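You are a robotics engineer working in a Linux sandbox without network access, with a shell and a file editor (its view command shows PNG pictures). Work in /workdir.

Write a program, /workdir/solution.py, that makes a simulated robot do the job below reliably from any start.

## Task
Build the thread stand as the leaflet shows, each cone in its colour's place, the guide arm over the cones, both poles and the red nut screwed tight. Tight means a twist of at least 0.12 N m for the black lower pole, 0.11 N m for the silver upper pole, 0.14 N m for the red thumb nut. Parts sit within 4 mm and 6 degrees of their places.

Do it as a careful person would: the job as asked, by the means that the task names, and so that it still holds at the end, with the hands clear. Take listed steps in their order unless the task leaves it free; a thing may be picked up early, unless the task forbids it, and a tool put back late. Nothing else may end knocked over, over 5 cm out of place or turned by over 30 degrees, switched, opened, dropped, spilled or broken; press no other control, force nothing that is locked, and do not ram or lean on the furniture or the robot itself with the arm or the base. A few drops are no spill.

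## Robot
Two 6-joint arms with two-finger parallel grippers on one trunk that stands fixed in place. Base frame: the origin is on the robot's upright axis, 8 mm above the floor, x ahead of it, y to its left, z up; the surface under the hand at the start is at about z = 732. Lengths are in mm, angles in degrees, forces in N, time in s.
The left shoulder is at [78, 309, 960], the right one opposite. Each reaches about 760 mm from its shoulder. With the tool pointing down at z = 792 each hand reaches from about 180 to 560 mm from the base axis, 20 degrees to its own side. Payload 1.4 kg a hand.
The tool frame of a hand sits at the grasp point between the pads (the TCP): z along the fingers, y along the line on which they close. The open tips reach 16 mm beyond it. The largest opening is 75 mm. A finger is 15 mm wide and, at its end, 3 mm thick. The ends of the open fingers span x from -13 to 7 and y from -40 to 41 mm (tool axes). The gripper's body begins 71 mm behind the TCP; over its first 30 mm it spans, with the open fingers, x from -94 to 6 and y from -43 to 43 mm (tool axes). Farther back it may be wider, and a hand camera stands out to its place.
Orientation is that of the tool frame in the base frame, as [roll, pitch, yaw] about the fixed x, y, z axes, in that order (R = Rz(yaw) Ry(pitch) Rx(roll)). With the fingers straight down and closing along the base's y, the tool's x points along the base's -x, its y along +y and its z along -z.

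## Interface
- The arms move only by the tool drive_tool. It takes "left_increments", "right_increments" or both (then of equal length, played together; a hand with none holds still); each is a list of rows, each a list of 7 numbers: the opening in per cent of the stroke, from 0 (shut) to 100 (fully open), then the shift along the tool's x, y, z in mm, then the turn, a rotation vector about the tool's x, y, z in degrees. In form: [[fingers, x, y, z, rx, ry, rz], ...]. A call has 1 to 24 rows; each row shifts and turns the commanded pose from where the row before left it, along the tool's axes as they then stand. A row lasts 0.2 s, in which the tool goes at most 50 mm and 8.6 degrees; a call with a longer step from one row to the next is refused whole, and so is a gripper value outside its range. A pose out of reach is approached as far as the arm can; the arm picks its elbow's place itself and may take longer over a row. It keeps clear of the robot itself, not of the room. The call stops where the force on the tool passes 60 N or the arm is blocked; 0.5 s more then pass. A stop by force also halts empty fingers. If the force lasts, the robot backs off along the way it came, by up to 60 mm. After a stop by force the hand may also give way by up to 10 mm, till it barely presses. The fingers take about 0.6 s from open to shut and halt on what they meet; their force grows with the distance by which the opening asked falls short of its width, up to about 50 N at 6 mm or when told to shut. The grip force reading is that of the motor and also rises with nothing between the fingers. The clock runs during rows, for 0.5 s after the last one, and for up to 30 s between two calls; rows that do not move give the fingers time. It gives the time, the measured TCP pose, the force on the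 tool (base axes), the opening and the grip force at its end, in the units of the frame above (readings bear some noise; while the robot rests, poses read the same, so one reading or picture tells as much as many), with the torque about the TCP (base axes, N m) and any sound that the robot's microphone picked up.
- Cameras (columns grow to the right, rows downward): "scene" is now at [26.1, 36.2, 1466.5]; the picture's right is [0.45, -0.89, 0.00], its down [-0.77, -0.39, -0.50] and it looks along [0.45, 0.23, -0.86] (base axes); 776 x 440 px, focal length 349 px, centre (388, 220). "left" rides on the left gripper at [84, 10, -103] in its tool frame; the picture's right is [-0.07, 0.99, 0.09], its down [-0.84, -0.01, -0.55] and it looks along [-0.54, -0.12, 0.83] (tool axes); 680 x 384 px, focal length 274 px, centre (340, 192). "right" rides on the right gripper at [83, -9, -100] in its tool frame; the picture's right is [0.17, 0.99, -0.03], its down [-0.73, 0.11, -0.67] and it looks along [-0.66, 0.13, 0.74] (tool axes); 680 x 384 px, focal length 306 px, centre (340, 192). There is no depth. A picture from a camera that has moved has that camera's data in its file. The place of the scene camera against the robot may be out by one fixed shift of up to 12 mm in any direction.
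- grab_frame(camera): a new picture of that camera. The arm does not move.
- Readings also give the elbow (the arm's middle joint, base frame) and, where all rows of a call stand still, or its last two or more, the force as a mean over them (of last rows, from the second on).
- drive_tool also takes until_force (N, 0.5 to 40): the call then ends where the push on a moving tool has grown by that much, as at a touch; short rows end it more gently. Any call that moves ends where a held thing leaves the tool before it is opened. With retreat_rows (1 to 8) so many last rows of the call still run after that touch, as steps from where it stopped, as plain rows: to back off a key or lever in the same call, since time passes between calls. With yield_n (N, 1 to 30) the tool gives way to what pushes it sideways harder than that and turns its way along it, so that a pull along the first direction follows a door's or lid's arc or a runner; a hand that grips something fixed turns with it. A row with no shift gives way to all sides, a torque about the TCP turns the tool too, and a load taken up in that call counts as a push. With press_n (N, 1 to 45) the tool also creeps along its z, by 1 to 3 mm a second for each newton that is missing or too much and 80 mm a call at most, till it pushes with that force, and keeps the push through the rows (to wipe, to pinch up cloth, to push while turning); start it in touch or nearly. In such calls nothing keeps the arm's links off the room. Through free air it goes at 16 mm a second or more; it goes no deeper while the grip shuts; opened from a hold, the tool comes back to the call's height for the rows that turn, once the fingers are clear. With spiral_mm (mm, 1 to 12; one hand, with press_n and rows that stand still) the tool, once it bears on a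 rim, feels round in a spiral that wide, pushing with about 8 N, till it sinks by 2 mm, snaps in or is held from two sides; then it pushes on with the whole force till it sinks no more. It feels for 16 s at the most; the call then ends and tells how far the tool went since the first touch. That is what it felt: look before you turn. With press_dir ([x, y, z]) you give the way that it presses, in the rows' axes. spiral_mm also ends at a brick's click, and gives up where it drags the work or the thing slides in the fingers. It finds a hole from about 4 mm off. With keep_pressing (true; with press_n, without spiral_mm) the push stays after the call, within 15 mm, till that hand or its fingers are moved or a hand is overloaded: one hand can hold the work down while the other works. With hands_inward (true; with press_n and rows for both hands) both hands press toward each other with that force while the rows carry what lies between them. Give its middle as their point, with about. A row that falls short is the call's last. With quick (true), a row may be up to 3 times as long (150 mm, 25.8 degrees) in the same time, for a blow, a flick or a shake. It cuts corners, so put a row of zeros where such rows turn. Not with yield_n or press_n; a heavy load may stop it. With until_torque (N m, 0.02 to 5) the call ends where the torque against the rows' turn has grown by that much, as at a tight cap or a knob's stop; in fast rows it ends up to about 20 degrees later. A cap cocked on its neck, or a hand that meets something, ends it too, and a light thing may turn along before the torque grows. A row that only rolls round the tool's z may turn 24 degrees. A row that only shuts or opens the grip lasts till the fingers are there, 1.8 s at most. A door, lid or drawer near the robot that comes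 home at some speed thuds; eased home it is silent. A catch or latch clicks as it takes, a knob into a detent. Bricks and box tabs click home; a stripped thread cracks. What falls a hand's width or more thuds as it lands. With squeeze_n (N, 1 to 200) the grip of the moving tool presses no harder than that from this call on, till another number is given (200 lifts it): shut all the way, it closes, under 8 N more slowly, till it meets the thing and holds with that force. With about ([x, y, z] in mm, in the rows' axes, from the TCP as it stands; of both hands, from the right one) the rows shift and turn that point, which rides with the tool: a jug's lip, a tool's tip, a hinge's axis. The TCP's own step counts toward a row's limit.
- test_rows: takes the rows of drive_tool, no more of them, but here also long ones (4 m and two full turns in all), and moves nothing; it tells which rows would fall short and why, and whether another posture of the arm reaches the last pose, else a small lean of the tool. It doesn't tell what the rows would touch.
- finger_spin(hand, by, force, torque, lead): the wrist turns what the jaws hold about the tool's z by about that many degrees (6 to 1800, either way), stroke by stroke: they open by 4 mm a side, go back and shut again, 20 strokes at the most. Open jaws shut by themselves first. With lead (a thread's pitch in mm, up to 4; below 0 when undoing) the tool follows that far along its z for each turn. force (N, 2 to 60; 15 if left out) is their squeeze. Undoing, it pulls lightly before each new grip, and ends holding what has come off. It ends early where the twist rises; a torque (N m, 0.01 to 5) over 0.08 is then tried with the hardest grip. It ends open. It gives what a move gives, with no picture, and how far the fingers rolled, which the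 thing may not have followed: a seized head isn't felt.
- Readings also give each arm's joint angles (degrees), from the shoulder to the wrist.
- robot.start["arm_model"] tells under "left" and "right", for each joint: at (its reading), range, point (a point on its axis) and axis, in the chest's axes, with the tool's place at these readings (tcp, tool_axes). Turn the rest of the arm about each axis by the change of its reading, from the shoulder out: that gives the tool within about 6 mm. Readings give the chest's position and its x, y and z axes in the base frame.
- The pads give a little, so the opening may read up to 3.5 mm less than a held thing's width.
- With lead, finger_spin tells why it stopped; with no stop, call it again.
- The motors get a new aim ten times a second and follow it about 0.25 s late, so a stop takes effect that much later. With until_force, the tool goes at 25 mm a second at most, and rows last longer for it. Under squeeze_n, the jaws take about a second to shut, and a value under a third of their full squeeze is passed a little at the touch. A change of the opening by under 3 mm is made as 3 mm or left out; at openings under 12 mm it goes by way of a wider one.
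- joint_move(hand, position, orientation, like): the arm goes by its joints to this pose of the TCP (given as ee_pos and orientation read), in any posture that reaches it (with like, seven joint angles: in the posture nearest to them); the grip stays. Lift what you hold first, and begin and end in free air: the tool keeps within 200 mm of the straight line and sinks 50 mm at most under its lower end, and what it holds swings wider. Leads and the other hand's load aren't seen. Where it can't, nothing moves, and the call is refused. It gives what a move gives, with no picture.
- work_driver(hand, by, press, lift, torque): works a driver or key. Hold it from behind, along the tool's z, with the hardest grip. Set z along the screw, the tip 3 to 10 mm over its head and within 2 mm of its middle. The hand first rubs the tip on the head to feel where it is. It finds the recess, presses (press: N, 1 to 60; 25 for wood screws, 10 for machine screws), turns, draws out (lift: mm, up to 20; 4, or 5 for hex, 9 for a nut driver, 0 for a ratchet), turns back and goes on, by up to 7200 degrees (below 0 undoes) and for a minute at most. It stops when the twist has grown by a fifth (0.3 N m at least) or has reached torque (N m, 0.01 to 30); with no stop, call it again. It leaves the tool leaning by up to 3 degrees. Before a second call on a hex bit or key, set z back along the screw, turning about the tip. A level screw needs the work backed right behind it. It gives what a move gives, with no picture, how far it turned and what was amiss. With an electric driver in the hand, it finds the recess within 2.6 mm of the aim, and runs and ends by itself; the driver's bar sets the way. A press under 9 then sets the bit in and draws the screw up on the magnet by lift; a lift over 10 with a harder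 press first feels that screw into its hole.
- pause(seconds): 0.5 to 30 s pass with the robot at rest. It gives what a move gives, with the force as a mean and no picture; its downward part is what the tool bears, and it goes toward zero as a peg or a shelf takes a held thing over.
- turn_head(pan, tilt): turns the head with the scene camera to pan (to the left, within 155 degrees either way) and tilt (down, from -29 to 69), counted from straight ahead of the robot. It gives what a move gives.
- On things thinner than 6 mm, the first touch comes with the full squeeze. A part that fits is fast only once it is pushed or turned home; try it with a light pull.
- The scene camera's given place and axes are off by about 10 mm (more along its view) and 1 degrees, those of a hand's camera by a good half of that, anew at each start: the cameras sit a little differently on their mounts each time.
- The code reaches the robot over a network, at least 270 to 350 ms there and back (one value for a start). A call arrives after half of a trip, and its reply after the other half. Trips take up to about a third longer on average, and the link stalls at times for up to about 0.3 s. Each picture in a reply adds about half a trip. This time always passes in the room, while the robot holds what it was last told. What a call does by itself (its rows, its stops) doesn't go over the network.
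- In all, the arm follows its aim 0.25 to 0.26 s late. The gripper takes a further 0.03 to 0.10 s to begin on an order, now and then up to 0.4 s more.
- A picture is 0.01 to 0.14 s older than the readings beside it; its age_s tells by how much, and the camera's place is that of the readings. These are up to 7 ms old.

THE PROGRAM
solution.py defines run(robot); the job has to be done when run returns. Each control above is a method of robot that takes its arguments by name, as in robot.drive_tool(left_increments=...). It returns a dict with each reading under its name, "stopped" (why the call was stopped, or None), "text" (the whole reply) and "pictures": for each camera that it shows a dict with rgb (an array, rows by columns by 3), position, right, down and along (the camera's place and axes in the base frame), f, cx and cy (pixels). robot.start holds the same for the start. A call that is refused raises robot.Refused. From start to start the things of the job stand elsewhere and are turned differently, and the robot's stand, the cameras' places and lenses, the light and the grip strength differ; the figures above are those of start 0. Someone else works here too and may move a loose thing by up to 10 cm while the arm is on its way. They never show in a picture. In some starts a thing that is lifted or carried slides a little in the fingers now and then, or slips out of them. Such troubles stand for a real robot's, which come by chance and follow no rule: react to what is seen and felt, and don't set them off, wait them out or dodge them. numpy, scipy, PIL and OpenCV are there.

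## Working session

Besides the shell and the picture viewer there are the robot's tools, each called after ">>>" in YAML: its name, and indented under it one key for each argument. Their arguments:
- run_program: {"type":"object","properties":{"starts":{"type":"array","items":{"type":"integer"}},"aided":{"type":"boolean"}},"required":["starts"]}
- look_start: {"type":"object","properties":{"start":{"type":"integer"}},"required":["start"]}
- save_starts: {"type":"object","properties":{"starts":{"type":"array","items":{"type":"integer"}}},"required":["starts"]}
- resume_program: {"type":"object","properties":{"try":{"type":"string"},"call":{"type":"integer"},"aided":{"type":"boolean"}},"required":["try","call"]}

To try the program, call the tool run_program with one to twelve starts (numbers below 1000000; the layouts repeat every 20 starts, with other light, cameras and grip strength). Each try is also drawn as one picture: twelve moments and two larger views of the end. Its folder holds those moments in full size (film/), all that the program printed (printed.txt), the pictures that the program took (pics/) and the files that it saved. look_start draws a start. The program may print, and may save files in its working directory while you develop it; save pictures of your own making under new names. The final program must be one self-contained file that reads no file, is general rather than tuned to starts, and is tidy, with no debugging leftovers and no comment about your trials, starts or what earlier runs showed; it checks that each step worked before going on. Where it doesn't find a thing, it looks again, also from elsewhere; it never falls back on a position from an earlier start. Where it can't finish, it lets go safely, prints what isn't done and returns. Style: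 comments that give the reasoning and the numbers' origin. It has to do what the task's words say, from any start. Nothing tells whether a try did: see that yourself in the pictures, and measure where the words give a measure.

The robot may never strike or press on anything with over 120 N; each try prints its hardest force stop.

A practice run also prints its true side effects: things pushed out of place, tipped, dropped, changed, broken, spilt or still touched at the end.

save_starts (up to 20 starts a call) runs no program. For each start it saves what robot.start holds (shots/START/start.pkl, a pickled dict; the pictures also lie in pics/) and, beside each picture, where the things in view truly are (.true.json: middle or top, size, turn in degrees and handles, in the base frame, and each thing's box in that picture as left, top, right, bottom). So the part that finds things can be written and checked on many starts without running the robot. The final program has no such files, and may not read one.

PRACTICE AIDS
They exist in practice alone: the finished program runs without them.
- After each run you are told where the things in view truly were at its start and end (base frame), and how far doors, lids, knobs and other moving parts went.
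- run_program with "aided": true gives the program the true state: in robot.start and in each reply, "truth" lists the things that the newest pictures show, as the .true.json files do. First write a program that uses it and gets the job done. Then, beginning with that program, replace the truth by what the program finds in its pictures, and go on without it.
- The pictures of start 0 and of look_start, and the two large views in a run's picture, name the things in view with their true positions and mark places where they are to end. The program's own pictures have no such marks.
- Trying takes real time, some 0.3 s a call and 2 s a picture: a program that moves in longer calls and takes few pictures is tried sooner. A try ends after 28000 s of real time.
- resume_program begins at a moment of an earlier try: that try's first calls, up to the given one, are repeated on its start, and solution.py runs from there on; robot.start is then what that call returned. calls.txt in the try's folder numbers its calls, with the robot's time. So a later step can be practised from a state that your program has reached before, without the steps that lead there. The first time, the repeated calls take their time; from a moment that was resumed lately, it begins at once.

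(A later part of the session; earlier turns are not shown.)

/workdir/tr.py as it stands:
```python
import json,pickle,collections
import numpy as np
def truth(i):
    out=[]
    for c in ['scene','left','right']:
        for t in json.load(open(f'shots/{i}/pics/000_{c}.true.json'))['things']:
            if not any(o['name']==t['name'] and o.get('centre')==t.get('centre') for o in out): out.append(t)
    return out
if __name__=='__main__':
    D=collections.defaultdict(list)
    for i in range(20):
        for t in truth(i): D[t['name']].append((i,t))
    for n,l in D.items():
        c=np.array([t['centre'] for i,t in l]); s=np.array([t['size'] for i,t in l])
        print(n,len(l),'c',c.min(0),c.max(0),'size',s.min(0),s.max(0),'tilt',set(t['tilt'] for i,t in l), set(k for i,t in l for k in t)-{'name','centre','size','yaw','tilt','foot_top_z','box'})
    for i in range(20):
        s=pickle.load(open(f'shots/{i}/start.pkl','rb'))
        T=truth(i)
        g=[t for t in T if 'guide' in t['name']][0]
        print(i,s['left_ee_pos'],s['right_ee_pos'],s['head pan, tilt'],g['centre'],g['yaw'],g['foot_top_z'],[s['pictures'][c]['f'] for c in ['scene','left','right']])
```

```bash
cd /workdir; cat > lib0.py <<'E'
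import numpy as np, time, os, pickle, cv2
from scipy.spatial.transform import Rotation as Rot
np.set_printoptions(precision=2,suppress=True,linewidth=160)
SIGN={'left':-1.0,'right':1.0}
ROOT={'left':np.array([60.,300.,960.]),'right':np.array([60.,-300.,960.])}
LO=np.array([-148,-88,2,-88,-88,-118.]); HI=np.array([148,118,175,88,88,118.])
def rot(axis,deg): return Rot.from_rotvec(np.radians(deg)*np.asarray(axis,float)/np.linalg.norm(axis)).as_matrix()
def rv(v): return Rot.from_rotvec(np.radians(v)).as_matrix()
def rvec(R): return np.degrees(Rot.from_matrix(R).as_rotvec())
X,Y,Z=np.eye(3)
def pose(R,p):
    T=np.eye(4);T[:3,:3]=R;T[:3,3]=p;return T
def inv(T): return pose(T[:3,:3].T,-T[:3,:3].T@T[:3,3])
def fk(h,q):
    Rz=rot(Z,q[0]); p=ROOT[h]+Rz@[20,0,0]
    R=Rz@rot(Y,q[1]); p=p+R@[0,0,264]
    R=R@rot(Y,q[2]); p=p+R@[-60,0,245]
    R=R@rot(Y,q[3]); p=p+R@[0,0,74]
    R=R@rot(X,-q[4])@rot(Z,q[5]); p=p+R@[44,0,166.3]
    return pose(R,p)
def ik(h,T):
    R=T[:3,:3]; w=T[:3,3]-R@[44,0,166.3]-ROOT[h]
    phi=np.degrees(np.arctan2(w[1],w[0])); Rz=rot(Z,phi)
    z=Rz.T@R[:,2]; e=np.degrees(np.arcsin(np.clip(z[1],-1,1))); b=np.degrees(np.arctan2(z[0],z[2]))%360
    r=np.hypot(w[0],w[1])-20-74*np.sin(np.radians(b)); u=w[2]-74*np.cos(np.radians(b))
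    L=np.hypot(245,60); c=(r*r+u*u-264**2-L*L)/(2*264*L)
    if abs(c)>1: return None
    el=np.arccos(c); q2=np.degrees(np.arctan2(r,u)-np.arctan2(L*np.sin(el),264+L*np.cos(el)))
    q3=np.degrees(el+np.arctan2(60,245))
    M=(Rz@rot(Y,b)@rot(X,-e)).T@R
    return np.array([phi,q2,q3,b-q2-q3,e,np.degrees(np.arctan2(M[1,0],M[0,0]))])
def margin(h,T):
    q=ik(h,T)
    if q is None: return -99
    return min((q-LO).min(),(HI-q).min(),q[2]-13.8)
def joints(h,r):
    a=r[h+'_joint angles'];s=SIGN[h]
    return np.array([s*a[0],a[1],a[3],a[4],-s*(a[5]-90),s*a[6]])
def readpose(h,r): return pose(Rot.from_euler('xyz',r[h+'_orientation'],degrees=True).as_matrix(),r[h+'_ee_pos'])
DOWN=np.diag([-1.,1,-1])
def tool(yaw,pitch=0,p=(0,0,0)):
    "pitch>0: fingers point forward"
    return pose(rot(Z,yaw)@rot(Y,-pitch)@DOWN,p)
class Rig:
    def __init__(s,robot):
        s.robot=robot; s.r=robot.start; s.open={h:100 if s.r[h+'_finger_gap']>70 else 0 for h in SIGN}; s.n=0
    def T(s,h): return readpose(h,s.r)
    def drive(s,h,rows,**k):
        s.r=s.robot.drive_tool(**{h+'_increments':[[float(v) for v in r] for r in rows]},**k)
        if s.r['stopped']: print('stopped:',s.r['stopped'])
        return s.r
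    def move(s,h,G,step=30,dstep=7,**k):
        T=s.T(h); d=G[:3,3]-T[:3,3]; w=rvec(T[:3,:3].T@G[:3,:3])
        n=int(max(1,np.ceil(np.linalg.norm(d)/step),np.ceil(np.linalg.norm(w)/dstep)))
        rows=[[s.open[h],*((T[:3,:3]@rv(w*i/n)).T@d/n),*(w/n)] for i in range(n)]
        for i in range(0,n,24):
            if s.drive(h,rows[i:i+24],**k)['stopped']: break
        return s.r
    def shift(s,h,d,**k):
        G=s.T(h); G[:3,3]+=d; return s.move(h,G,**k)
    def grip(s,h,pc,**k):
        s.open[h]=pc; return s.drive(h,[[pc,0,0,0,0,0,0]],**k)
    def snap(s,c,tag=''):
        g=s.robot.grab_frame(camera=c); p=g['pictures'][c]
        name=f'{s.n:03d}_{c}_{tag}'; s.n+=1
        os.makedirs('d',exist_ok=True)
        cv2.imwrite(f'd/{name}.png',p['rgb'][...,::-1])
        pickle.dump(dict(cam={k:v for k,v in p.items() if k!='rgb'},r={k:v for k,v in s.r.items() if k not in('pictures','text')},truth=g.get('truth')),open(f'd/{name}.pkl','wb'))
        return g
    def say(s,h,tag=''):
        r=s.r; print(tag,r['t'],r[h+'_ee_pos'],r[h+'_orientation'],'F',r[h+'_force'],r[h+'_ft_torque'],'gap',r[h+'_finger_gap'],r[h+'_finger_force'],r['stopped'],{k:v for k,v in r.items() if not (k.startswith(('left_','right_','chest','head')) or k in('t','text','stopped','pictures','truth','arm_model') or 'joints allow' in k)})
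E
python3 - <<'E'
from lib0 import *
for i in [0,5,8,13]:
    s=pickle.load(open(f'shots/{i}/start.pkl','rb'))
    for h in SIGN:
        q=joints(h,s);T=fk(h,q);M=readpose(h,s)
        print(T[:3,3]-M[:3,3],rvec(T[:3,:3].T@M[:3,:3]),ik(h,M)-q)
# reach map, radial
for pitch in [0,15,30,45,60,90]:
    print('pitch',pitch)
    for z in [740,800,850,900,950,1000,1030,1060,1100]:
        ok=[r for r in range(100,800,5) if margin('left',tool(0,pitch,[60+r,300,z]))>2]
        print('  ',z,(min(ok),max(ok)) if ok else None,end=';')
    print()
E
cat > solution.py <<'E'
import sys; sys.path.insert(0,'/workdir')
from lib0 import *
def run(robot):
    g=Rig(robot)
    def see(h,yaw,pitch,p,tag):
        G=tool(yaw,pitch,p); print(tag,'margin',margin(h,G))
        g.move(h,G); g.say(h,tag); t=g.snap(h,tag).get('truth')
        for o in t or []: print('    ',o)
    see('left',-10,45,[600,330,950],'leaf')
    see('left',0,40,[640,420,930],'leaf')
    see('left',-20,0,[480,170,900],'base')
    see('left',-20,0,[500,170,800],'base')
    see('left',-20,20,[520,160,790],'base')
    see('left',-20,0,[480,170,900],'base')
    see('left',0,0,[300,310,900],'centre')
    see('left',0,0,[300,310,790],'centre')
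    see('left',0,0,[300,310,900],'centre')
    see('left',20,0,[337,412,880],'cone')
    see('left',40,0,[275,515,880],'dish')
    see('left',40,0,[275,515,785],'dish')
    see('left',40,0,[275,515,950],'dish')
    see('right',30,0,[400,-150,930],'rack')
    see('right',0,30,[400,-170,860],'rack')
    see('right',0,0,[400,-200,860],'rack')
    see('right',0,0,[400,-200,930],'rack')
    see('right',45,0,[390,30,900],'arm')
    see('right',45,0,[400,30,790],'arm')
    see('right',45,0,[288,-6,780],'eye')
    for pc in (60,30,0):
        g.grip('right',pc); g.say('right'); g.snap('right','grip')
E
```

```text
[ 0.32 -0.03 -0.02] [ 0.05 -0.   -0.1 ] [ 0.07 -0.04  0.03  0.02 -0.04 -0.03]
[0.19 0.06 0.18] [0.01 0.08 0.  ] [-0.01  0.04  0.01  0.04  0.02 -0.01]
[0.34 0.14 0.12] [-0.01 -0.03  0.  ] [-0.01 -0.11  0.14 -0.07  0.01 -0.01]
[0.41 0.18 0.14] [0.05 0.14 0.  ] [-0.    0.04  0.    0.09 -0.07 -0.  ]
[-0.26  0.13 -0.02] [ 0.03 -0.05  0.  ] [-0.02  0.01 -0.02 -0.02 -0.05 -0.02]
[-0.27 -0.15  0.15] [-0.09 -0.06 -0.  ] [-0.02 -0.01  0.03 -0.1   0.07 -0.02]
[-0.14 -0.03 -0.46] [-0.03 -0.09  0.1 ] [-0.01 -0.06 -0.06  0.03 -0.03  0.09]
[-0.1   0.34 -0.4 ] [ 0.05 -0.06  0.1 ] [-0.03 -0.06 -0.03  0.06 -0.08  0.07]
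pitch 0
   740 (100, 490);   800 (100, 485);   850 (100, 470);   900 (100, 445);   950 (100, 410);   1000 (110, 335);   1030 None;   1060 None;   1100 None;
pitch 15
   740 (135, 555);   800 (100, 545);   850 (100, 535);   900 (100, 520);   950 (100, 495);   1000 (100, 460);   1030 (110, 430);   1060 (155, 380);   1100 None;
pitch 30
   740 (200, 615);   800 (165, 610);   850 (100, 600);   900 (100, 585);   950 (100, 565);   1000 (100, 540);   1030 (100, 520);   1060 (100, 495);   1100 (135, 455);
pitch 45
   740 (255, 670);   800 (245, 670);   850 (185, 665);   900 (120, 655);   950 (100, 635);   1000 (100, 615);   1030 (100, 595);   1060 (100, 575);   1100 (100, 545);
pitch 60
   740 (345, 715);   800 (300, 720);   850 (290, 720);   900 (185, 710);   950 (160, 700);   1000 (125, 680);   1030 (125, 665);   1060 (125, 650);   1100 (125, 625);
pitch 90
   740 (595, 745);   800 (575, 760);   850 (540, 770);   900 (480, 775);   950 (350, 775);   1000 (305, 765);   1030 (235, 760);   1060 (220, 755);   1100 (190, 740);
```

>>> run_program:
  starts: [0]
  aided: true

```text
start 0: the program ran to its end; ended at 58 s after 46 calls; force stops 0; side effects: none; picture: runs/003_start0/film.png
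truly, at the start (base frame, mm): steel spindle middle [493.0, -98.0, 792.0], turned -142.0 degrees; black cone dish middle [275.0, 515.0, 740.0], turned 13.0 degrees; white cone centre middle [302.0, 310.0, 746.0], turned 131.0 degrees; teal thread cone middle [412.0, 394.0, 784.0], turned -138.0 degrees; steel spindle middle [491.0, -145.0, 792.0], turned 8.0 degrees; black cone dish middle [434.0, 552.0, 740.0], turned -176.0 degrees; white cone centre middle [626.0, 305.0, 746.0], turned 83.0 degrees; orange thread cone middle [499.0, 386.0, 784.0], turned 168.0 degrees; steel spindle middle [489.0, -193.0, 792.0], turned -153.0 degrees; black cone dish middle [568.0, 515.0, 740.0], turned 115.0 degrees; white cone centre middle [572.0, 684.0, 746.0], turned 36.0 degrees; cream thread cone middle [337.0, 412.0, 784.0], turned -96.0 degrees; green guide arm middle [390.0, 30.0, 741.0], turned -104.0 degrees; pink thread eyelet middle [638.0, -120.0, 739.0], turned 45.0 degrees; pink thread eyelet middle [440.0, -313.0, 739.0], turned -61.0 degrees; pink thread eyelet middle [288.0, -6.0, 739.0], turned 115.0 degrees
truly, at the end (base frame, mm): black cone dish middle [275.0, 515.0, 740.0], turned 13.0 degrees; white cone centre middle [302.0, 310.0, 746.0], turned 131.0 degrees; teal thread cone middle [412.0, 394.0, 784.0], turned -138.0 degrees; black cone dish middle [434.0, 552.0, 740.0], turned -176.0 degrees; white cone centre middle [626.0, 305.0, 746.0], turned 83.0 degrees; orange thread cone middle [499.0, 386.0, 784.0], turned 168.0 degrees; black cone dish middle [568.0, 515.0, 740.0], turned 115.0 degrees; white cone centre middle [572.0, 684.0, 746.0], turned 36.0 degrees; cream thread cone middle [337.0, 412.0, 784.0], turned -96.0 degrees; green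 guide arm middle [390.0, 30.0, 741.0], turned -104.0 degrees; pink thread eyelet middle [638.0, -120.0, 739.0], turned 45.0 degrees; pink thread eyelet middle [288.0, -6.0, 739.0], turned 115.0 degrees; black lower pole middle [552.0, -115.0, 818.0], turned 167.0 degrees; silver upper pole middle [541.0, -201.0, 817.0], turned -100.0 degrees; parts rack middle [492.0, -169.0, 755.0], turned -93.0 degrees; thread stand foot middle [529.0, 178.0, 752.0], turned -60.0 degrees
 75.0, 17.0], 'yaw': 13.0, 'tilt': 0, 'foot_top_z': [732.0, 749.0]}
     {'name': 'white cone centre', 'centre': [302.0, 310.0, 746.0], 'size': [41.0, 41.0, 29.0], 'yaw': 131.0, 'tilt': 0, 'foot_top_z': [732.0, 760.0]}
     {'name': 'teal thread cone', 'centre': [412.0, 394.0, 784.0], 'size': [55.0, 55.0, 105.0], 'yaw': -138.0, 'tilt': 0, 'foot_top_z': [732.0, 837.0]}
     {'name': 'steel spindle', 'centre': [491.0, -145.0, 792.0], 'size': [8.0, 8.0, 105.0], 'yaw': 8.0, 'tilt': 0, 'foot_top_z': [739.0, 845.0]}
     {'name': 'black cone dish', 'centre': [434.0, 552.0, 740.0], 'size': [75.0, 75.0, 17.0], 'yaw': -176.0, 'tilt': 0, 'foot_top_z': [732.0, 749.0]}
     {'name': 'white cone centre', 'centre': [626.0, 305.0, 746.0], 'size': [41.0, 41.0, 29.0], 'yaw': 83.0, 'tilt': 0, 'foot_top_z': [732.0, 760.0]}
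     {'name': 'orange thread cone', 'centre': [499.0, 386.0, 784.0], 'size': [55.0, 55.0, 105.0], 'yaw': 168.0, 'tilt': 0, 'foot_top_z': [732.0, 837.0]}
     {'name': 'steel spindle', 'centre': [489.0, -193.0, 792.0], 'size': [8.0, 8.0, 105.0], 'yaw': -153.0, 'tilt': 0, 'foot_top_z': [739.0, 845.0]}
     {'name': 'black cone dish', 'centre': [568.0, 515.0, 740.0], 'size': [75.0, 75.0, 17.0], 'yaw': 115.0, 'tilt': 0, 'foot_top_z': [732.0, 749.0]}
     {'name': 'white cone centre', 'centre': [572.0, 684.0, 746.0], 'size': [41.0, 41.0, 29.0], 'yaw': 36.0, 'tilt': 0, 'foot_top_z': [732.0, 760.0]}
     {'name': 'cream thread cone', 'centre': [337.0, 412.0, 784.0], 'size': [55.0, 55.0, 105.0], 'yaw': -96.0, 'tilt': 0, 'foot_top_z': [732.0, 837.0]}
     {'name': 'green guide arm', 'centre': [390.0, 30.0, 741.0], 'size': [195.0, 95.0, 19.0], 'yaw': -104.0, 'tilt': 0, 'foot_top_z': [732.0, 751.0]}
     {'name': 'pink thread eyelet', 'centre': [638.0, -120.0, 739.0], 'size': [14.0, 14.0, 14.0], 'yaw': 45.0, 'tilt': 0, 'foot_top_z': [732.0, 746.0]}
     {'name': 'pink thread eyelet', 'centre': [440.0, -313.0, 739.0], 'size': [14.0, 14.0, 14.0], 'yaw': -61.0, 'tilt': 0, 'foot_top_z': [732.0, 746.0]}
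     {'name': 'pink thread eyelet', 'centre': [288.0, -6.0, 739.0], 'size': [14.0, 14.0, 14.0], 'yaw': 115.0, 'tilt': 0, 'foot_top_z': [732.0, 746.0]}
 53.4 [287.0, -7.3, 777.7] [179.9, -0.5, -134.7] F [2.2, 2.5, -0.8] [0.0, 0.02, -0.01] gap 45.1 0.0 None {}
 55.2 [286.4, -8.0, 777.7] [179.9, -0.4, -134.7] F [-0.8, -0.4, -0.5] [0.03, 0.04, -0.03] gap 23.0 0.1 None {}
 57.1 [286.7, -7.9, 777.7] [179.9, -0.3, -134.8] F [1.7, 2.1, -1.8] [0.0, 0.05, 0.01] gap 0.0 38.7 None {}
```

```bash
cd /workdir; grep "'name'" runs/003_start0/printed.txt | sort | uniq -c | grep -v "dish\|centre', \|thread cone\|spindle\|eyelet"; grep -v "'name'" runs/003_start0/printed.txt; cat > mont.py <<'E'
import sys,cv2,numpy as np
# mont.py out cols scale files...
out,cols,sc=sys.argv[1],int(sys.argv[2]),float(sys.argv[3]); ims=[]
for f in sys.argv[4:]:
    crop=None
    if '@' in f: f,c=f.split('@'); crop=[int(v) for v in c.split(',')]
    im=cv2.imread(f)
    if crop: im=im[crop[1]:crop[3],crop[0]:crop[2]]
    im=cv2.resize(im,None,fx=sc,fy=sc,interpolation=cv2.INTER_CUBIC if sc>1 else cv2.INTER_AREA)
    cv2.putText(im,f.split('/')[-1][:-4],(4,14),0,0.45,(0,255,255),1); ims.append(im)
H=max(i.shape[0] for i in ims);W=max(i.shape[1] for i in ims)
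M=np.zeros((H*-(-len(ims)//cols),W*cols,3),np.uint8)
for k,im in enumerate(ims): M[k//cols*H:k//cols*H+im.shape[0],k%cols*W:k%cols*W+im.shape[1]]=im
cv2.imwrite(out,M)
E
cd runs/003_start0/d; python3 /workdir/mont.py /workdir/v/a.png 2 1.1 00[2-7]*.png; python3 -c "
import cv2,numpy as np
cv2.imwrite('/workdir/v/b.png',np.vstack([cv2.resize(cv2.imread(f)[::-1,::-1],None,fx=2,fy=2,interpolation=cv2.INTER_CUBIC) for f in ['000_left_leaf.png','001_left_leaf.png']]))"; python3 /workdir/mont.py /workdir/v/c.png 2 1.1 009*.png 011*.png 01[3-5]*.png 01[7-9]*.png
```

```text
      9      {'name': 'black lower pole', 'centre': [552.0, -115.0, 818.0], 'size': [17.0, 17.0, 131.0], 'yaw': 167.0, 'tilt': 0, 'foot_top_z': [753.0, 884.0]}
     20      {'name': 'green guide arm', 'centre': [390.0, 30.0, 741.0], 'size': [195.0, 95.0, 19.0], 'yaw': -104.0, 'tilt': 0, 'foot_top_z': [732.0, 751.0]}
leaf margin 63.50777106772114
leaf 3.2 [598.3, 331.4, 949.9] [179.7, 44.5, 169.7] F [-6.5, -0.2, -1.1] [0.05, -0.01, 0.01] gap 74.9 0.0 None {}
leaf margin 37.00618895821525
leaf 5.7 [641.3, 417.7, 931.5] [-179.7, 40.8, 180.0] F [-10.1, -2.0, -1.1] [0.02, -0.04, -0.02] gap 74.9 0.0 None {}
base margin 6.387536724967703
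base 9.2 [482.3, 170.0, 899.7] [-179.7, 0.0, 160.0] F [-8.4, 1.9, -2.1] [-0.03, -0.02, -0.02] gap 74.9 0.0 None {}
base margin 21.330842108639246
base 11.5 [497.7, 166.7, 800.4] [-179.7, -0.3, 160.2] F [-8.1, 2.2, -0.1] [-0.05, -0.01, -0.03] gap 74.9 0.1 None {}
base margin 57.45418019503349
base 13.6 [520.0, 162.3, 787.7] [179.3, 19.6, 160.1] F [5.7, -1.8, -1.5] [0.03, -0.01, 0.04] gap 74.9 0.0 None {}
base margin 6.387536724967703
base 16.1 [482.0, 171.7, 899.4] [-179.8, 0.7, 159.7] F [-8.3, 2.7, -1.3] [-0.07, -0.01, 0.0] gap 74.9 0.1 None {}
centre margin 30.83676914423397
centre 19.1 [296.7, 310.2, 903.4] [179.9, -0.5, -179.7] F [4.9, -0.7, 1.0] [0.05, -0.03, -0.02] gap 74.9 0.1 None {}
centre margin 45.1403344816589
centre 21.4 [303.8, 309.9, 790.8] [-179.9, 0.3, 179.8] F [2.6, 0.4, 0.2] [-0.03, 0.06, -0.05] gap 74.9 0.1 None {}
centre margin 30.83676914423397
centre 23.9 [297.4, 308.9, 898.5] [179.9, -0.2, -180.0] F [-0.9, -0.5, -2.9] [0.04, -0.04, 0.01] gap 74.9 0.0 None {}
cone margin 32.430763842054745
cone 26.2 [336.8, 413.5, 882.1] [179.8, 0.3, -160.2] F [-3.9, -2.5, 0.0] [0.03, -0.01, 0.01] gap 74.9 0.0 None {}
dish margin 32.03640842423826
dish 28.9 [276.1, 513.8, 879.1] [180.0, -0.2, -139.9] F [-2.5, -2.9, -0.3] [0.03, -0.02, 0.02] gap 74.9 0.1 None {}
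dish margin 51.6863372717455
dish 31.2 [274.5, 514.9, 783.6] [179.9, 0.4, -139.9] F [0.9, 1.7, 1.7] [-0.03, 0.02, 0.0] gap 74.9 0.1 None {}
dish margin 16.838471966606235
dish 33.8 [276.6, 515.6, 948.7] [-179.8, -0.2, -139.7] F [0.0, 0.1, -1.4] [0.04, 0.0, 0.02] gap 74.9 0.0 None {}
rack margin 14.341084223945472
rack 36.3 [400.3, -150.8, 930.3] [179.8, 0.3, -150.4] F [-6.9, -2.7, -0.6] [0.02, -0.02, -0.02] gap 74.9 0.1 None {}
rack margin 51.791122014011094
rack 39.0 [398.6, -170.1, 858.7] [-179.5, 29.6, -179.3] F [3.8, 0.6, -0.4] [0.02, 0.07, 0.06] gap 74.9 0.0 None {}
rack margin 31.245449043864454
rack 41.6 [401.6, -200.1, 861.6] [-180.0, 0.3, -180.0] F [-5.4, -1.2, -1.0] [-0.02, -0.04, -0.01] gap 74.9 0.1 None {}
rack margin 16.752819475059695
rack 43.8 [399.6, -200.5, 928.3] [-179.9, 0.2, -180.0] F [-0.3, 0.4, -1.9] [-0.02, -0.03, -0.01] gap 74.9 0.0 None {}
arm margin -99
arm 46.8 [404.4, 26.0, 901.0] [179.6, 5.5, -138.8] F [4.8, 3.9, -1.6] [0.44, -0.4, 0.03] gap 74.9 0.0 None {'right hand out of reach, approached as far as the arm can': 'row 8 (row 8: joint 4 at its end (1 is at the shoulder); short by 21.0 mm and 4.0 degrees)'}
arm margin 17.158122860992677
arm 49.2 [377.8, 6.9, 793.8] [179.5, -5.2, -135.1] F [3.0, 3.5, 0.9] [0.0, 0.03, -0.07] gap 74.9 0.0 None {}
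eye margin 43.32880428241805
eye 51.5 [287.2, -6.9, 777.8] [179.9, -0.3, -134.7] F [3.7, 4.9, -2.6] [-0.04, 0.06, 0.03] gap 74.9 0.0 None {}
 53.4 [287.0, -7.3, 777.7] [179.9, -0.5, -134.7] F [2.2, 2.5, -0.8] [0.0, 0.02, -0.01] gap 45.1 0.0 None {}
 55.2 [286.4, -8.0, 777.7] [179.9, -0.4, -134.7] F [-0.8, -0.4, -0.5] [0.03, 0.04, -0.03] gap 23.0 0.1 None {}
 57.1 [286.7, -7.9, 777.7] [179.9, -0.3, -134.8] F [1.7, 2.1, -1.8] [0.0, 0.05, 0.01] gap 0.0 38.7 None {}
```

View /workdir/v/a.png

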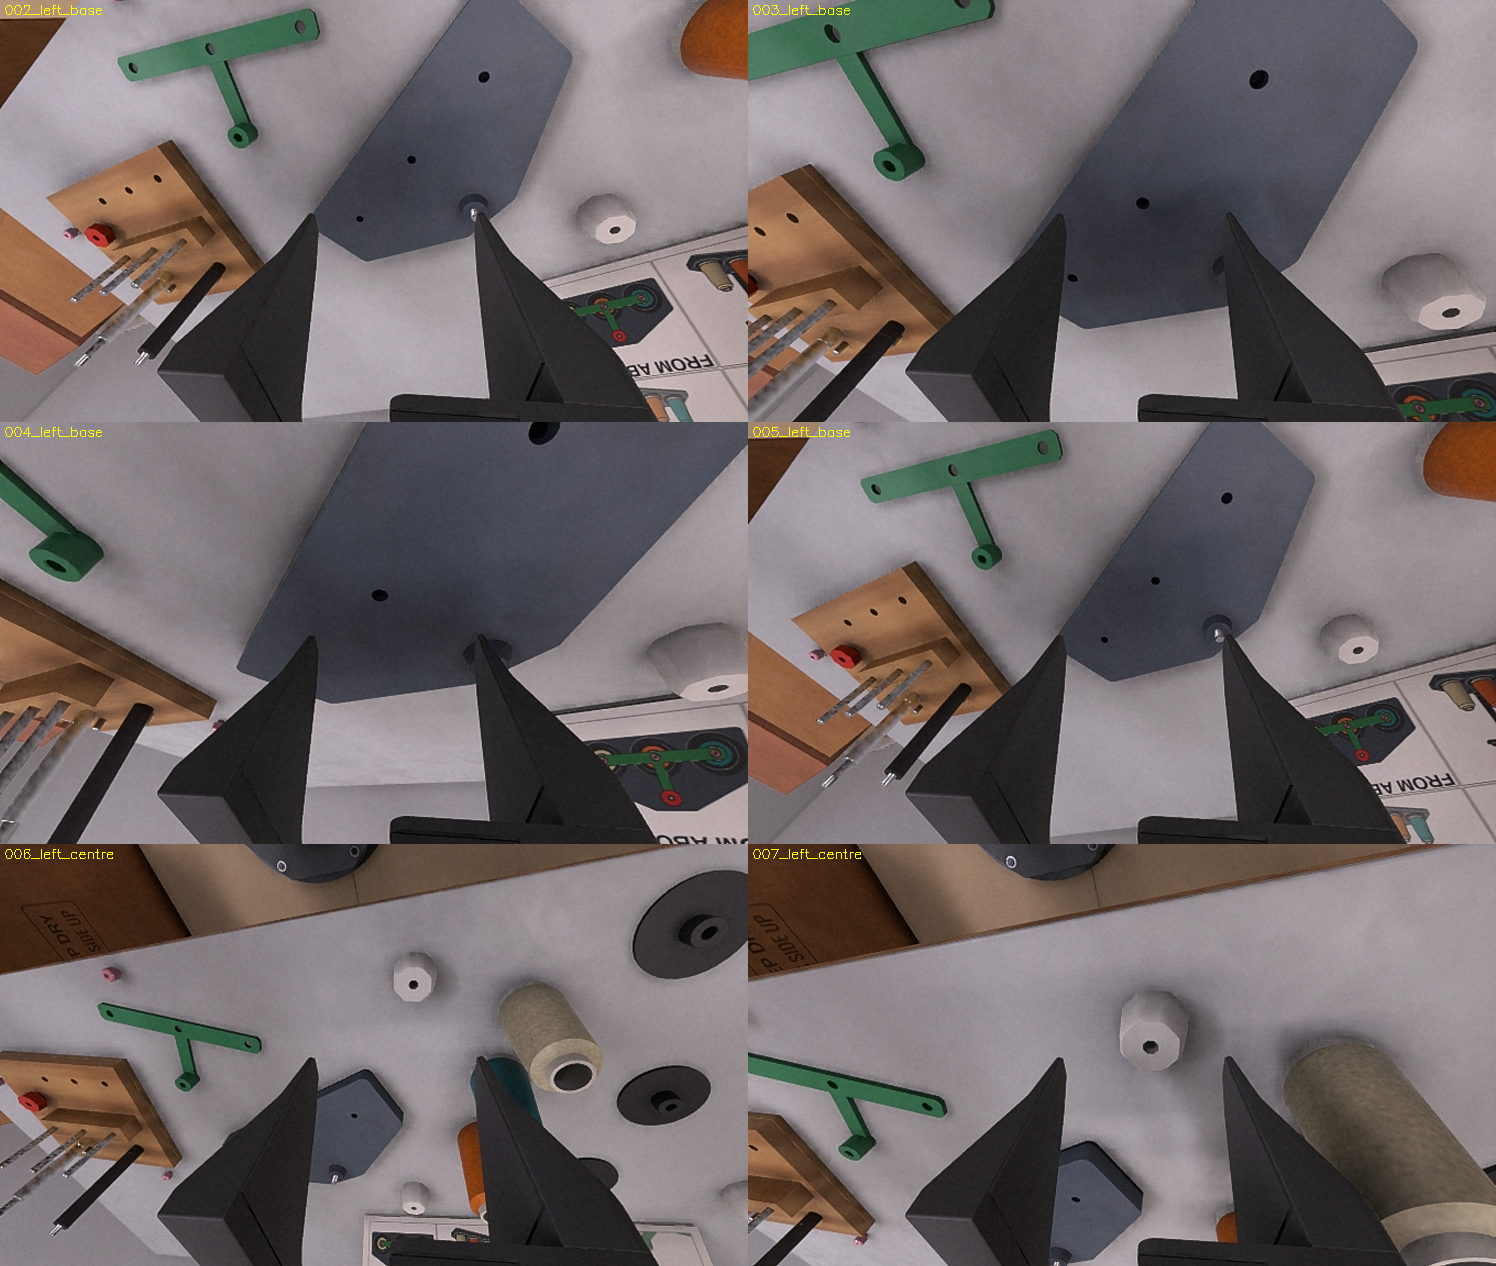

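View /workdir/v/b.png

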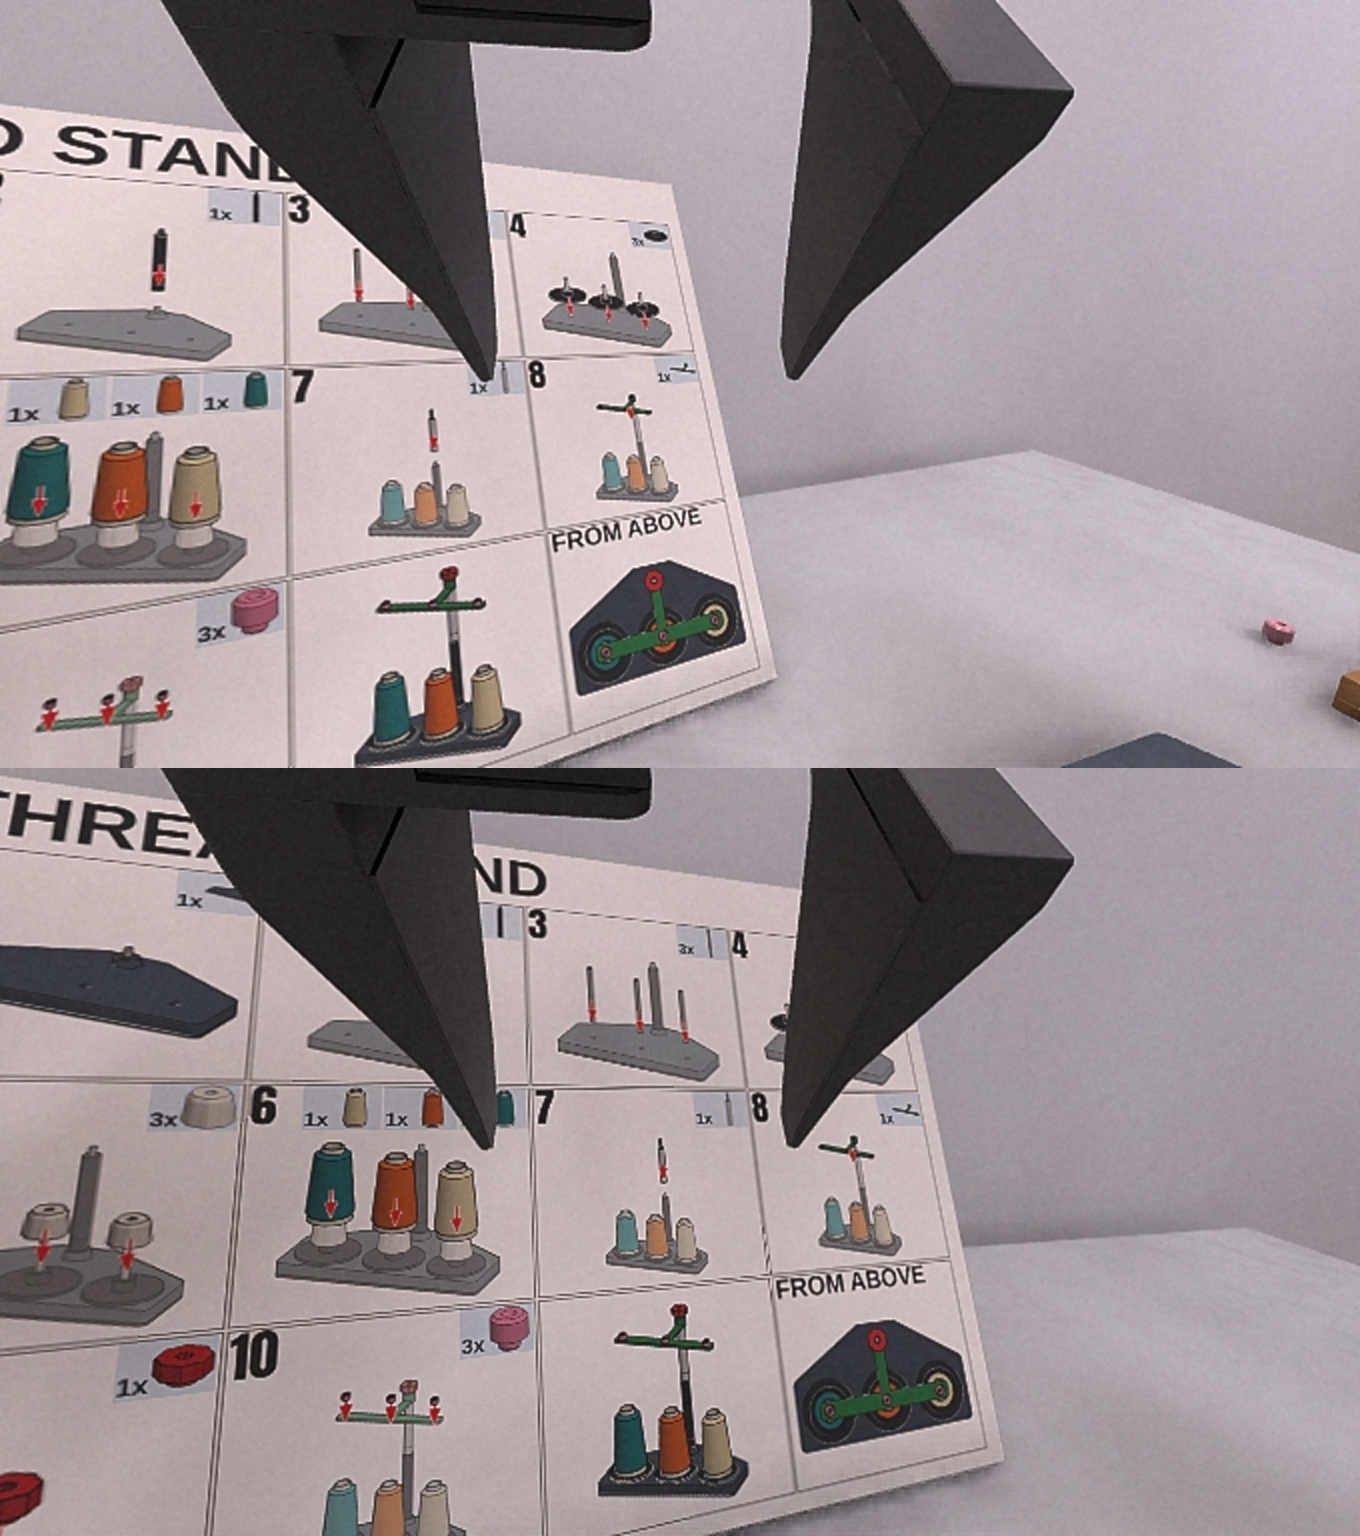

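View /workdir/v/c.png

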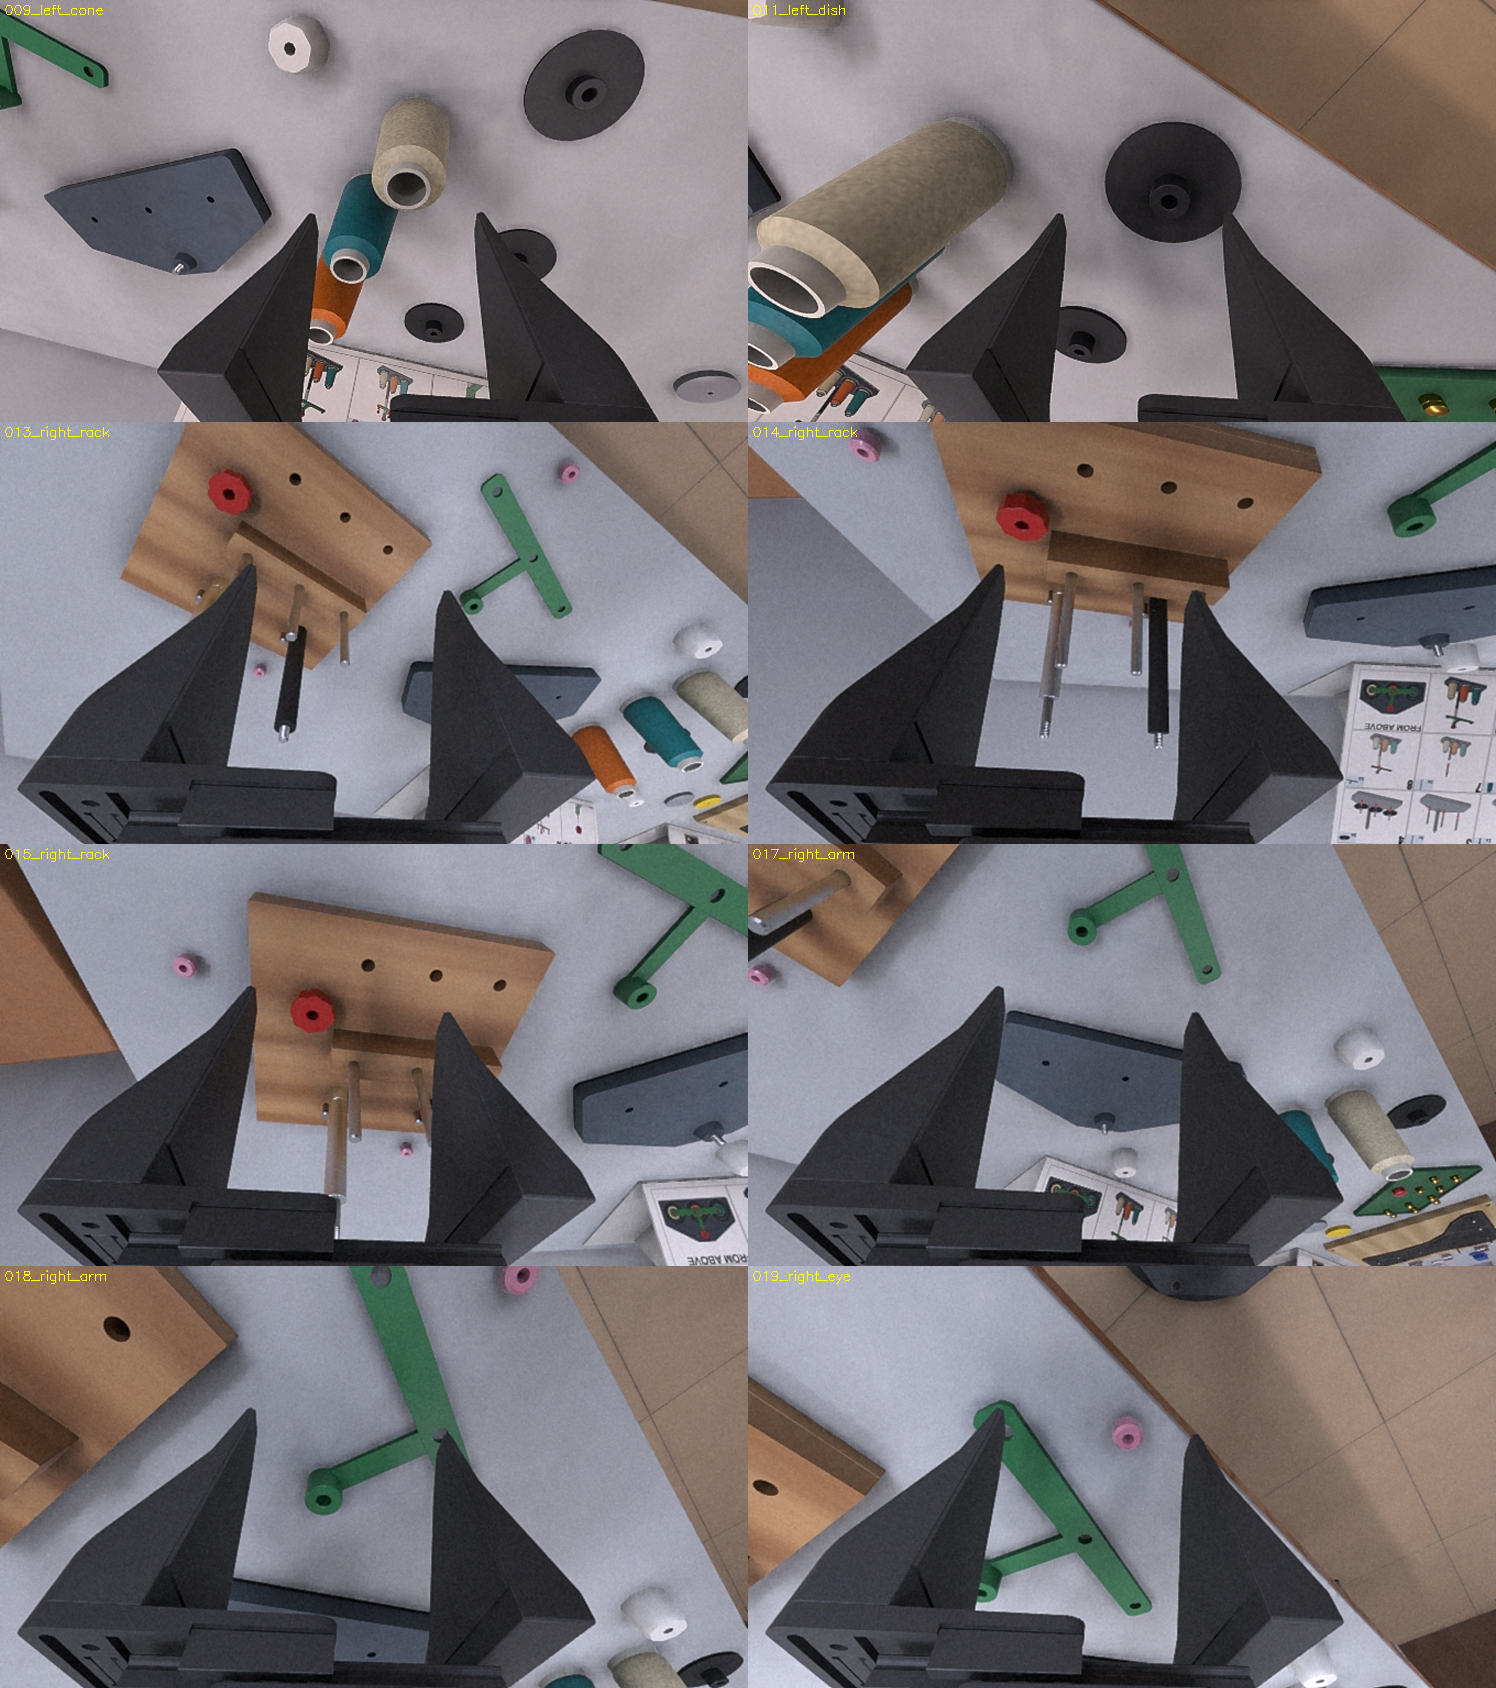

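```bash
cd /workdir; python3 - <<'E'
from tr import *
for i in range(20):
    T=truth(i); g=lambda n:[t for t in T if n in t['name']]
    print(i,g('guide')[0]['size'],g('spindle')[0]['size'][2],g('dish')[0]['size'][0],g('teal')[0]['size'],g('guide')[0]['foot_top_z'][0],[(t['centre'][:2],t['tilt'],t['foot_top_z']) for t in g('eyelet')])
    r=lambda t:int(min(np.hypot(t['centre'][0]-60,t['centre'][1]-s) for s in (300,-300)))
    print('     reach dish',[r(t) for t in g('dish')],'centre',[r(t) for t in g('centre')],'cone',[r(t) for t in g('thread cone')],'eye',[r(t) for t in g('eyelet')])
E
cd runs/003_start0/d; python3 /workdir/mont.py /workdir/v/a.png 2 4 014*.png@230,50,420,310 013*.png@150,40,340,300
```

```text
0 [195.0, 95.0, 19.0] 105.0 75.0 [55.0, 55.0, 105.0] 732.0 [([638.0, -120.0], 0, [732.0, 746.0]), ([440.0, -313.0], 0, [732.0, 746.0]), ([288.0, -6.0], 0, [732.0, 746.0])]
     reach dish [304, 450, 551] centre [242, 566, 640] cone [364, 447, 298] eye [605, 380, 372]
1 [192.0, 93.0, 19.0] 103.0 73.0 [55.0, 55.0, 103.0] 732.0 [([591.0, 38.0], 0, [732.0, 746.0]), ([369.0, 13.0], 0, [732.0, 746.0]), ([316.0, -72.0], 0, [732.0, 746.0])]
     reach dish [463, 594, 497] centre [301, 613, 304] cone [231, 423, 308] eye [592, 421, 342]
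2 [193.0, 94.0, 19.0] 104.0 74.0 [55.0, 55.0, 104.0] 736.0 [([483.0, 9.0], 0, [736.0, 750.0]), ([297.0, -67.0], 0, [736.0, 750.0]), ([321.0, 245.0], 0, [736.0, 750.0])]
     reach dish [423, 417, 604] centre [270, 276, 382] cone [508, 421, 326] eye [513, 332, 266]
3 [194.0, 94.0, 19.0] 104.0 74.0 [55.0, 55.0, 104.0] 747.0 [([451.0, 40.0], 0, [747.0, 761.0]), ([488.0, -14.0], 0, [747.0, 761.0]), ([396.0, 7.0], 0, [747.0, 761.0])]
     reach dish [369, 489, 494] centre [401, 494, 384] cone [264, 293, 584] eye [469, 514, 445]
4 [191.0, 93.0, 19.0] 103.0 73.0 [54.0, 54.0, 103.0] 748.0 [([257.0, -145.0], 0, [748.0, 762.0]), ([305.0, -54.0], 0, [748.0, 762.0]), ([533.0, -137.0], 0, [748.0, 762.0])]
     reach dish [345, 418, 577] centre [239, 339, 517] cone [328, 239, 517] eye [250, 347, 500]
5 [196.0, 95.0, 19.0] 106.0 75.0 [56.0, 56.0, 106.0] 732.0 [([264.0, -130.0], 0, [732.0, 746.0]), ([620.0, -199.0], 0, [732.0, 746.0])]
     reach dish [403, 476, 607] centre [331, 600, 498] cone [275, 467, 406] eye [265, 569]
6 [189.0, 92.0, 18.0] 102.0 72.0 [54.0, 54.0, 102.0] 735.0 [([316.0, -287.0], 0, [735.0, 749.0]), ([344.0, -11.0], 0, [735.0, 749.0]), ([391.0, -296.0], 0, [735.0, 749.0])]
     reach dish [418, 474, 589] centre [341, 639, 343] cone [558, 458, 295] eye [256, 405, 331]
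7 [200.0, 97.0, 20.0] 108.0 76.0 [57.0, 57.0, 108.0] 730.0 [([410.0, 29.0], 180, [730.0, 744.0]), ([338.0, -146.0], 0, [730.0, 744.0]), ([636.0, -104.0], 0, [730.0, 744.0])]
     reach dish [576, 515, 584] centre [292, 521, 398] cone [608, 391, 445] eye [442, 317, 608]
8 [194.0, 94.0, 19.0] 105.0 74.0 [55.0, 55.0, 105.0] 741.0 [([327.0, -244.0], 0, [741.0, 755.0]), ([364.0, 119.0], 0, [741.0, 755.0]), ([637.0, -78.0], 0, [741.0, 755.0])]
     reach dish [438, 539, 647] centre [426, 592, 625] cone [531, 282, 607] eye [272, 353, 618]
9 [192.0, 93.0, 19.0] 104.0 73.0 [55.0, 55.0, 104.0] 733.0 [([448.0, 50.0], 0, [732.0, 746.0]), ([306.0, -66.0], 0, [732.0, 746.0]), ([627.0, -187.0], 0, [732.0, 746.0])]
     reach dish [423, 466, 663] centre [345, 410, 287] cone [339, 553, 583] eye [461, 339, 578]
10 [190.0, 92.0, 19.0] 102.0 73.0 [54.0, 54.0, 102.0] 746.0 [([527.0, -17.0], 0, [746.0, 760.0]), ([360.0, -140.0], 0, [746.0, 760.0]), ([618.0, -217.0], 0, [746.0, 760.0])]
     reach dish [334, 468, 464] centre [219, 224, 314] cone [416, 493, 290] eye [546, 340, 564]
11 [192.0, 93.0, 19.0] 103.0 73.0 [55.0, 55.0, 103.0] 745.0 [([439.0, -240.0], 0, [745.0, 758.0]), ([236.0, 9.0], 0, [749.0, 763.0]), ([567.0, -61.0], 0, [745.0, 758.0])]
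     reach dish [314, 346, 464] centre [289, 211, 526] cone [232, 229, 302] eye [383, 340, 560]
12 [199.0, 97.0, 20.0] 108.0 76.0 [57.0, 57.0, 108.0] 746.0 [([599.0, 49.0], 0, [746.0, 760.0]), ([462.0, -295.0], 0, [746.0, 760.0]), ([306.0, -233.0], 0, [746.0, 760.0])]
     reach dish [365, 689, 596] centre [506, 487, 578] cone [480, 305, 494] eye [594, 402, 254]
13 [200.0, 97.0, 20.0] 108.0 77.0 [57.0, 57.0, 108.0] 742.0 [([678.0, 5.0], 0, [742.0, 756.0]), ([343.0, 55.0], 0, [742.0, 756.0])]
     reach dish [392, 455, 619] centre [527, 433, 544] cone [650, 371, 285] eye [684, 374]
14 [200.0, 97.0, 20.0] 108.0 76.0 [57.0, 57.0, 108.0] 740.0 [([388.0, -48.0], 0, [740.0, 754.0]), ([584.0, -29.0], 0, [740.0, 754.0])]
     reach dish [439, 533, 608] centre [299, 359, 703] cone [464, 598, 333] eye [413, 589]
15 [199.0, 97.0, 20.0] 107.0 76.0 [57.0, 57.0, 107.0] 748.0 [([383.0, -31.0], 0, [748.0, 763.0]), ([666.0, -161.0], 0, [748.0, 763.0]), ([538.0, -133.0], 0, [748.0, 763.0])]
     reach dish [490, 508, 605] centre [358, 580, 673] cone [440, 665, 366] eye [420, 621, 506]
16 [192.0, 93.0, 19.0] 104.0 73.0 [55.0, 55.0, 104.0] 737.0 [([301.0, 1.0], 0, [742.0, 756.0]), ([431.0, -440.0], 0, [737.0, 751.0]), ([352.0, -146.0], 0, [737.0, 751.0])]
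     reach dish [441, 536, 512] centre [276, 439, 511] cone [414, 548, 294] eye [384, 396, 330]
17 [195.0, 95.0, 19.0] 105.0 75.0 [56.0, 56.0, 105.0] 736.0 [([484.0, -303.0], 0, [736.0, 750.0]), ([366.0, 72.0], 0, [736.0, 750.0]), ([451.0, 22.0], 0, [736.0, 750.0])]
     reach dish [450, 605, 623] centre [427, 510, 647] cone [355, 651, 508] eye [424, 381, 479]
18 [191.0, 93.0, 19.0] 103.0 73.0 [54.0, 54.0, 103.0] 748.0 [([279.0, 65.0], 0, [748.0, 761.0]), ([524.0, -321.0], 0, [748.0, 761.0]), ([535.0, -149.0], 0, [748.0, 761.0])]
     reach dish [285, 224, 510] centre [255, 422, 323] cone [370, 445, 135] eye [321, 464, 498]
19 [197.0, 96.0, 19.0] 106.0 75.0 [56.0, 56.0, 106.0] 741.0 [([557.0, -52.0], 0, [741.0, 755.0]), ([355.0, 55.0], 0, [741.0, 755.0]), ([300.0, -26.0], 0, [741.0, 755.0])]
     reach dish [472, 554, 670] centre [381, 294, 376] cone [530, 462, 548] eye [555, 383, 364][ WARN:0@0.008] global loadsave.cpp:275 findDecoder imread_('014*.png'): can't open/read file: check file path/integrity
Traceback (most recent call last):
  File "/workdir/mont.py", line 8, in <module>
    if crop: im=im[crop[1]:crop[3],crop[0]:crop[2]]
                ~~^^^^^^^^^^^^^^^^^^^^^^^^^^^^^^^^^
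TypeError: 'NoneType' object is not subscriptable
```

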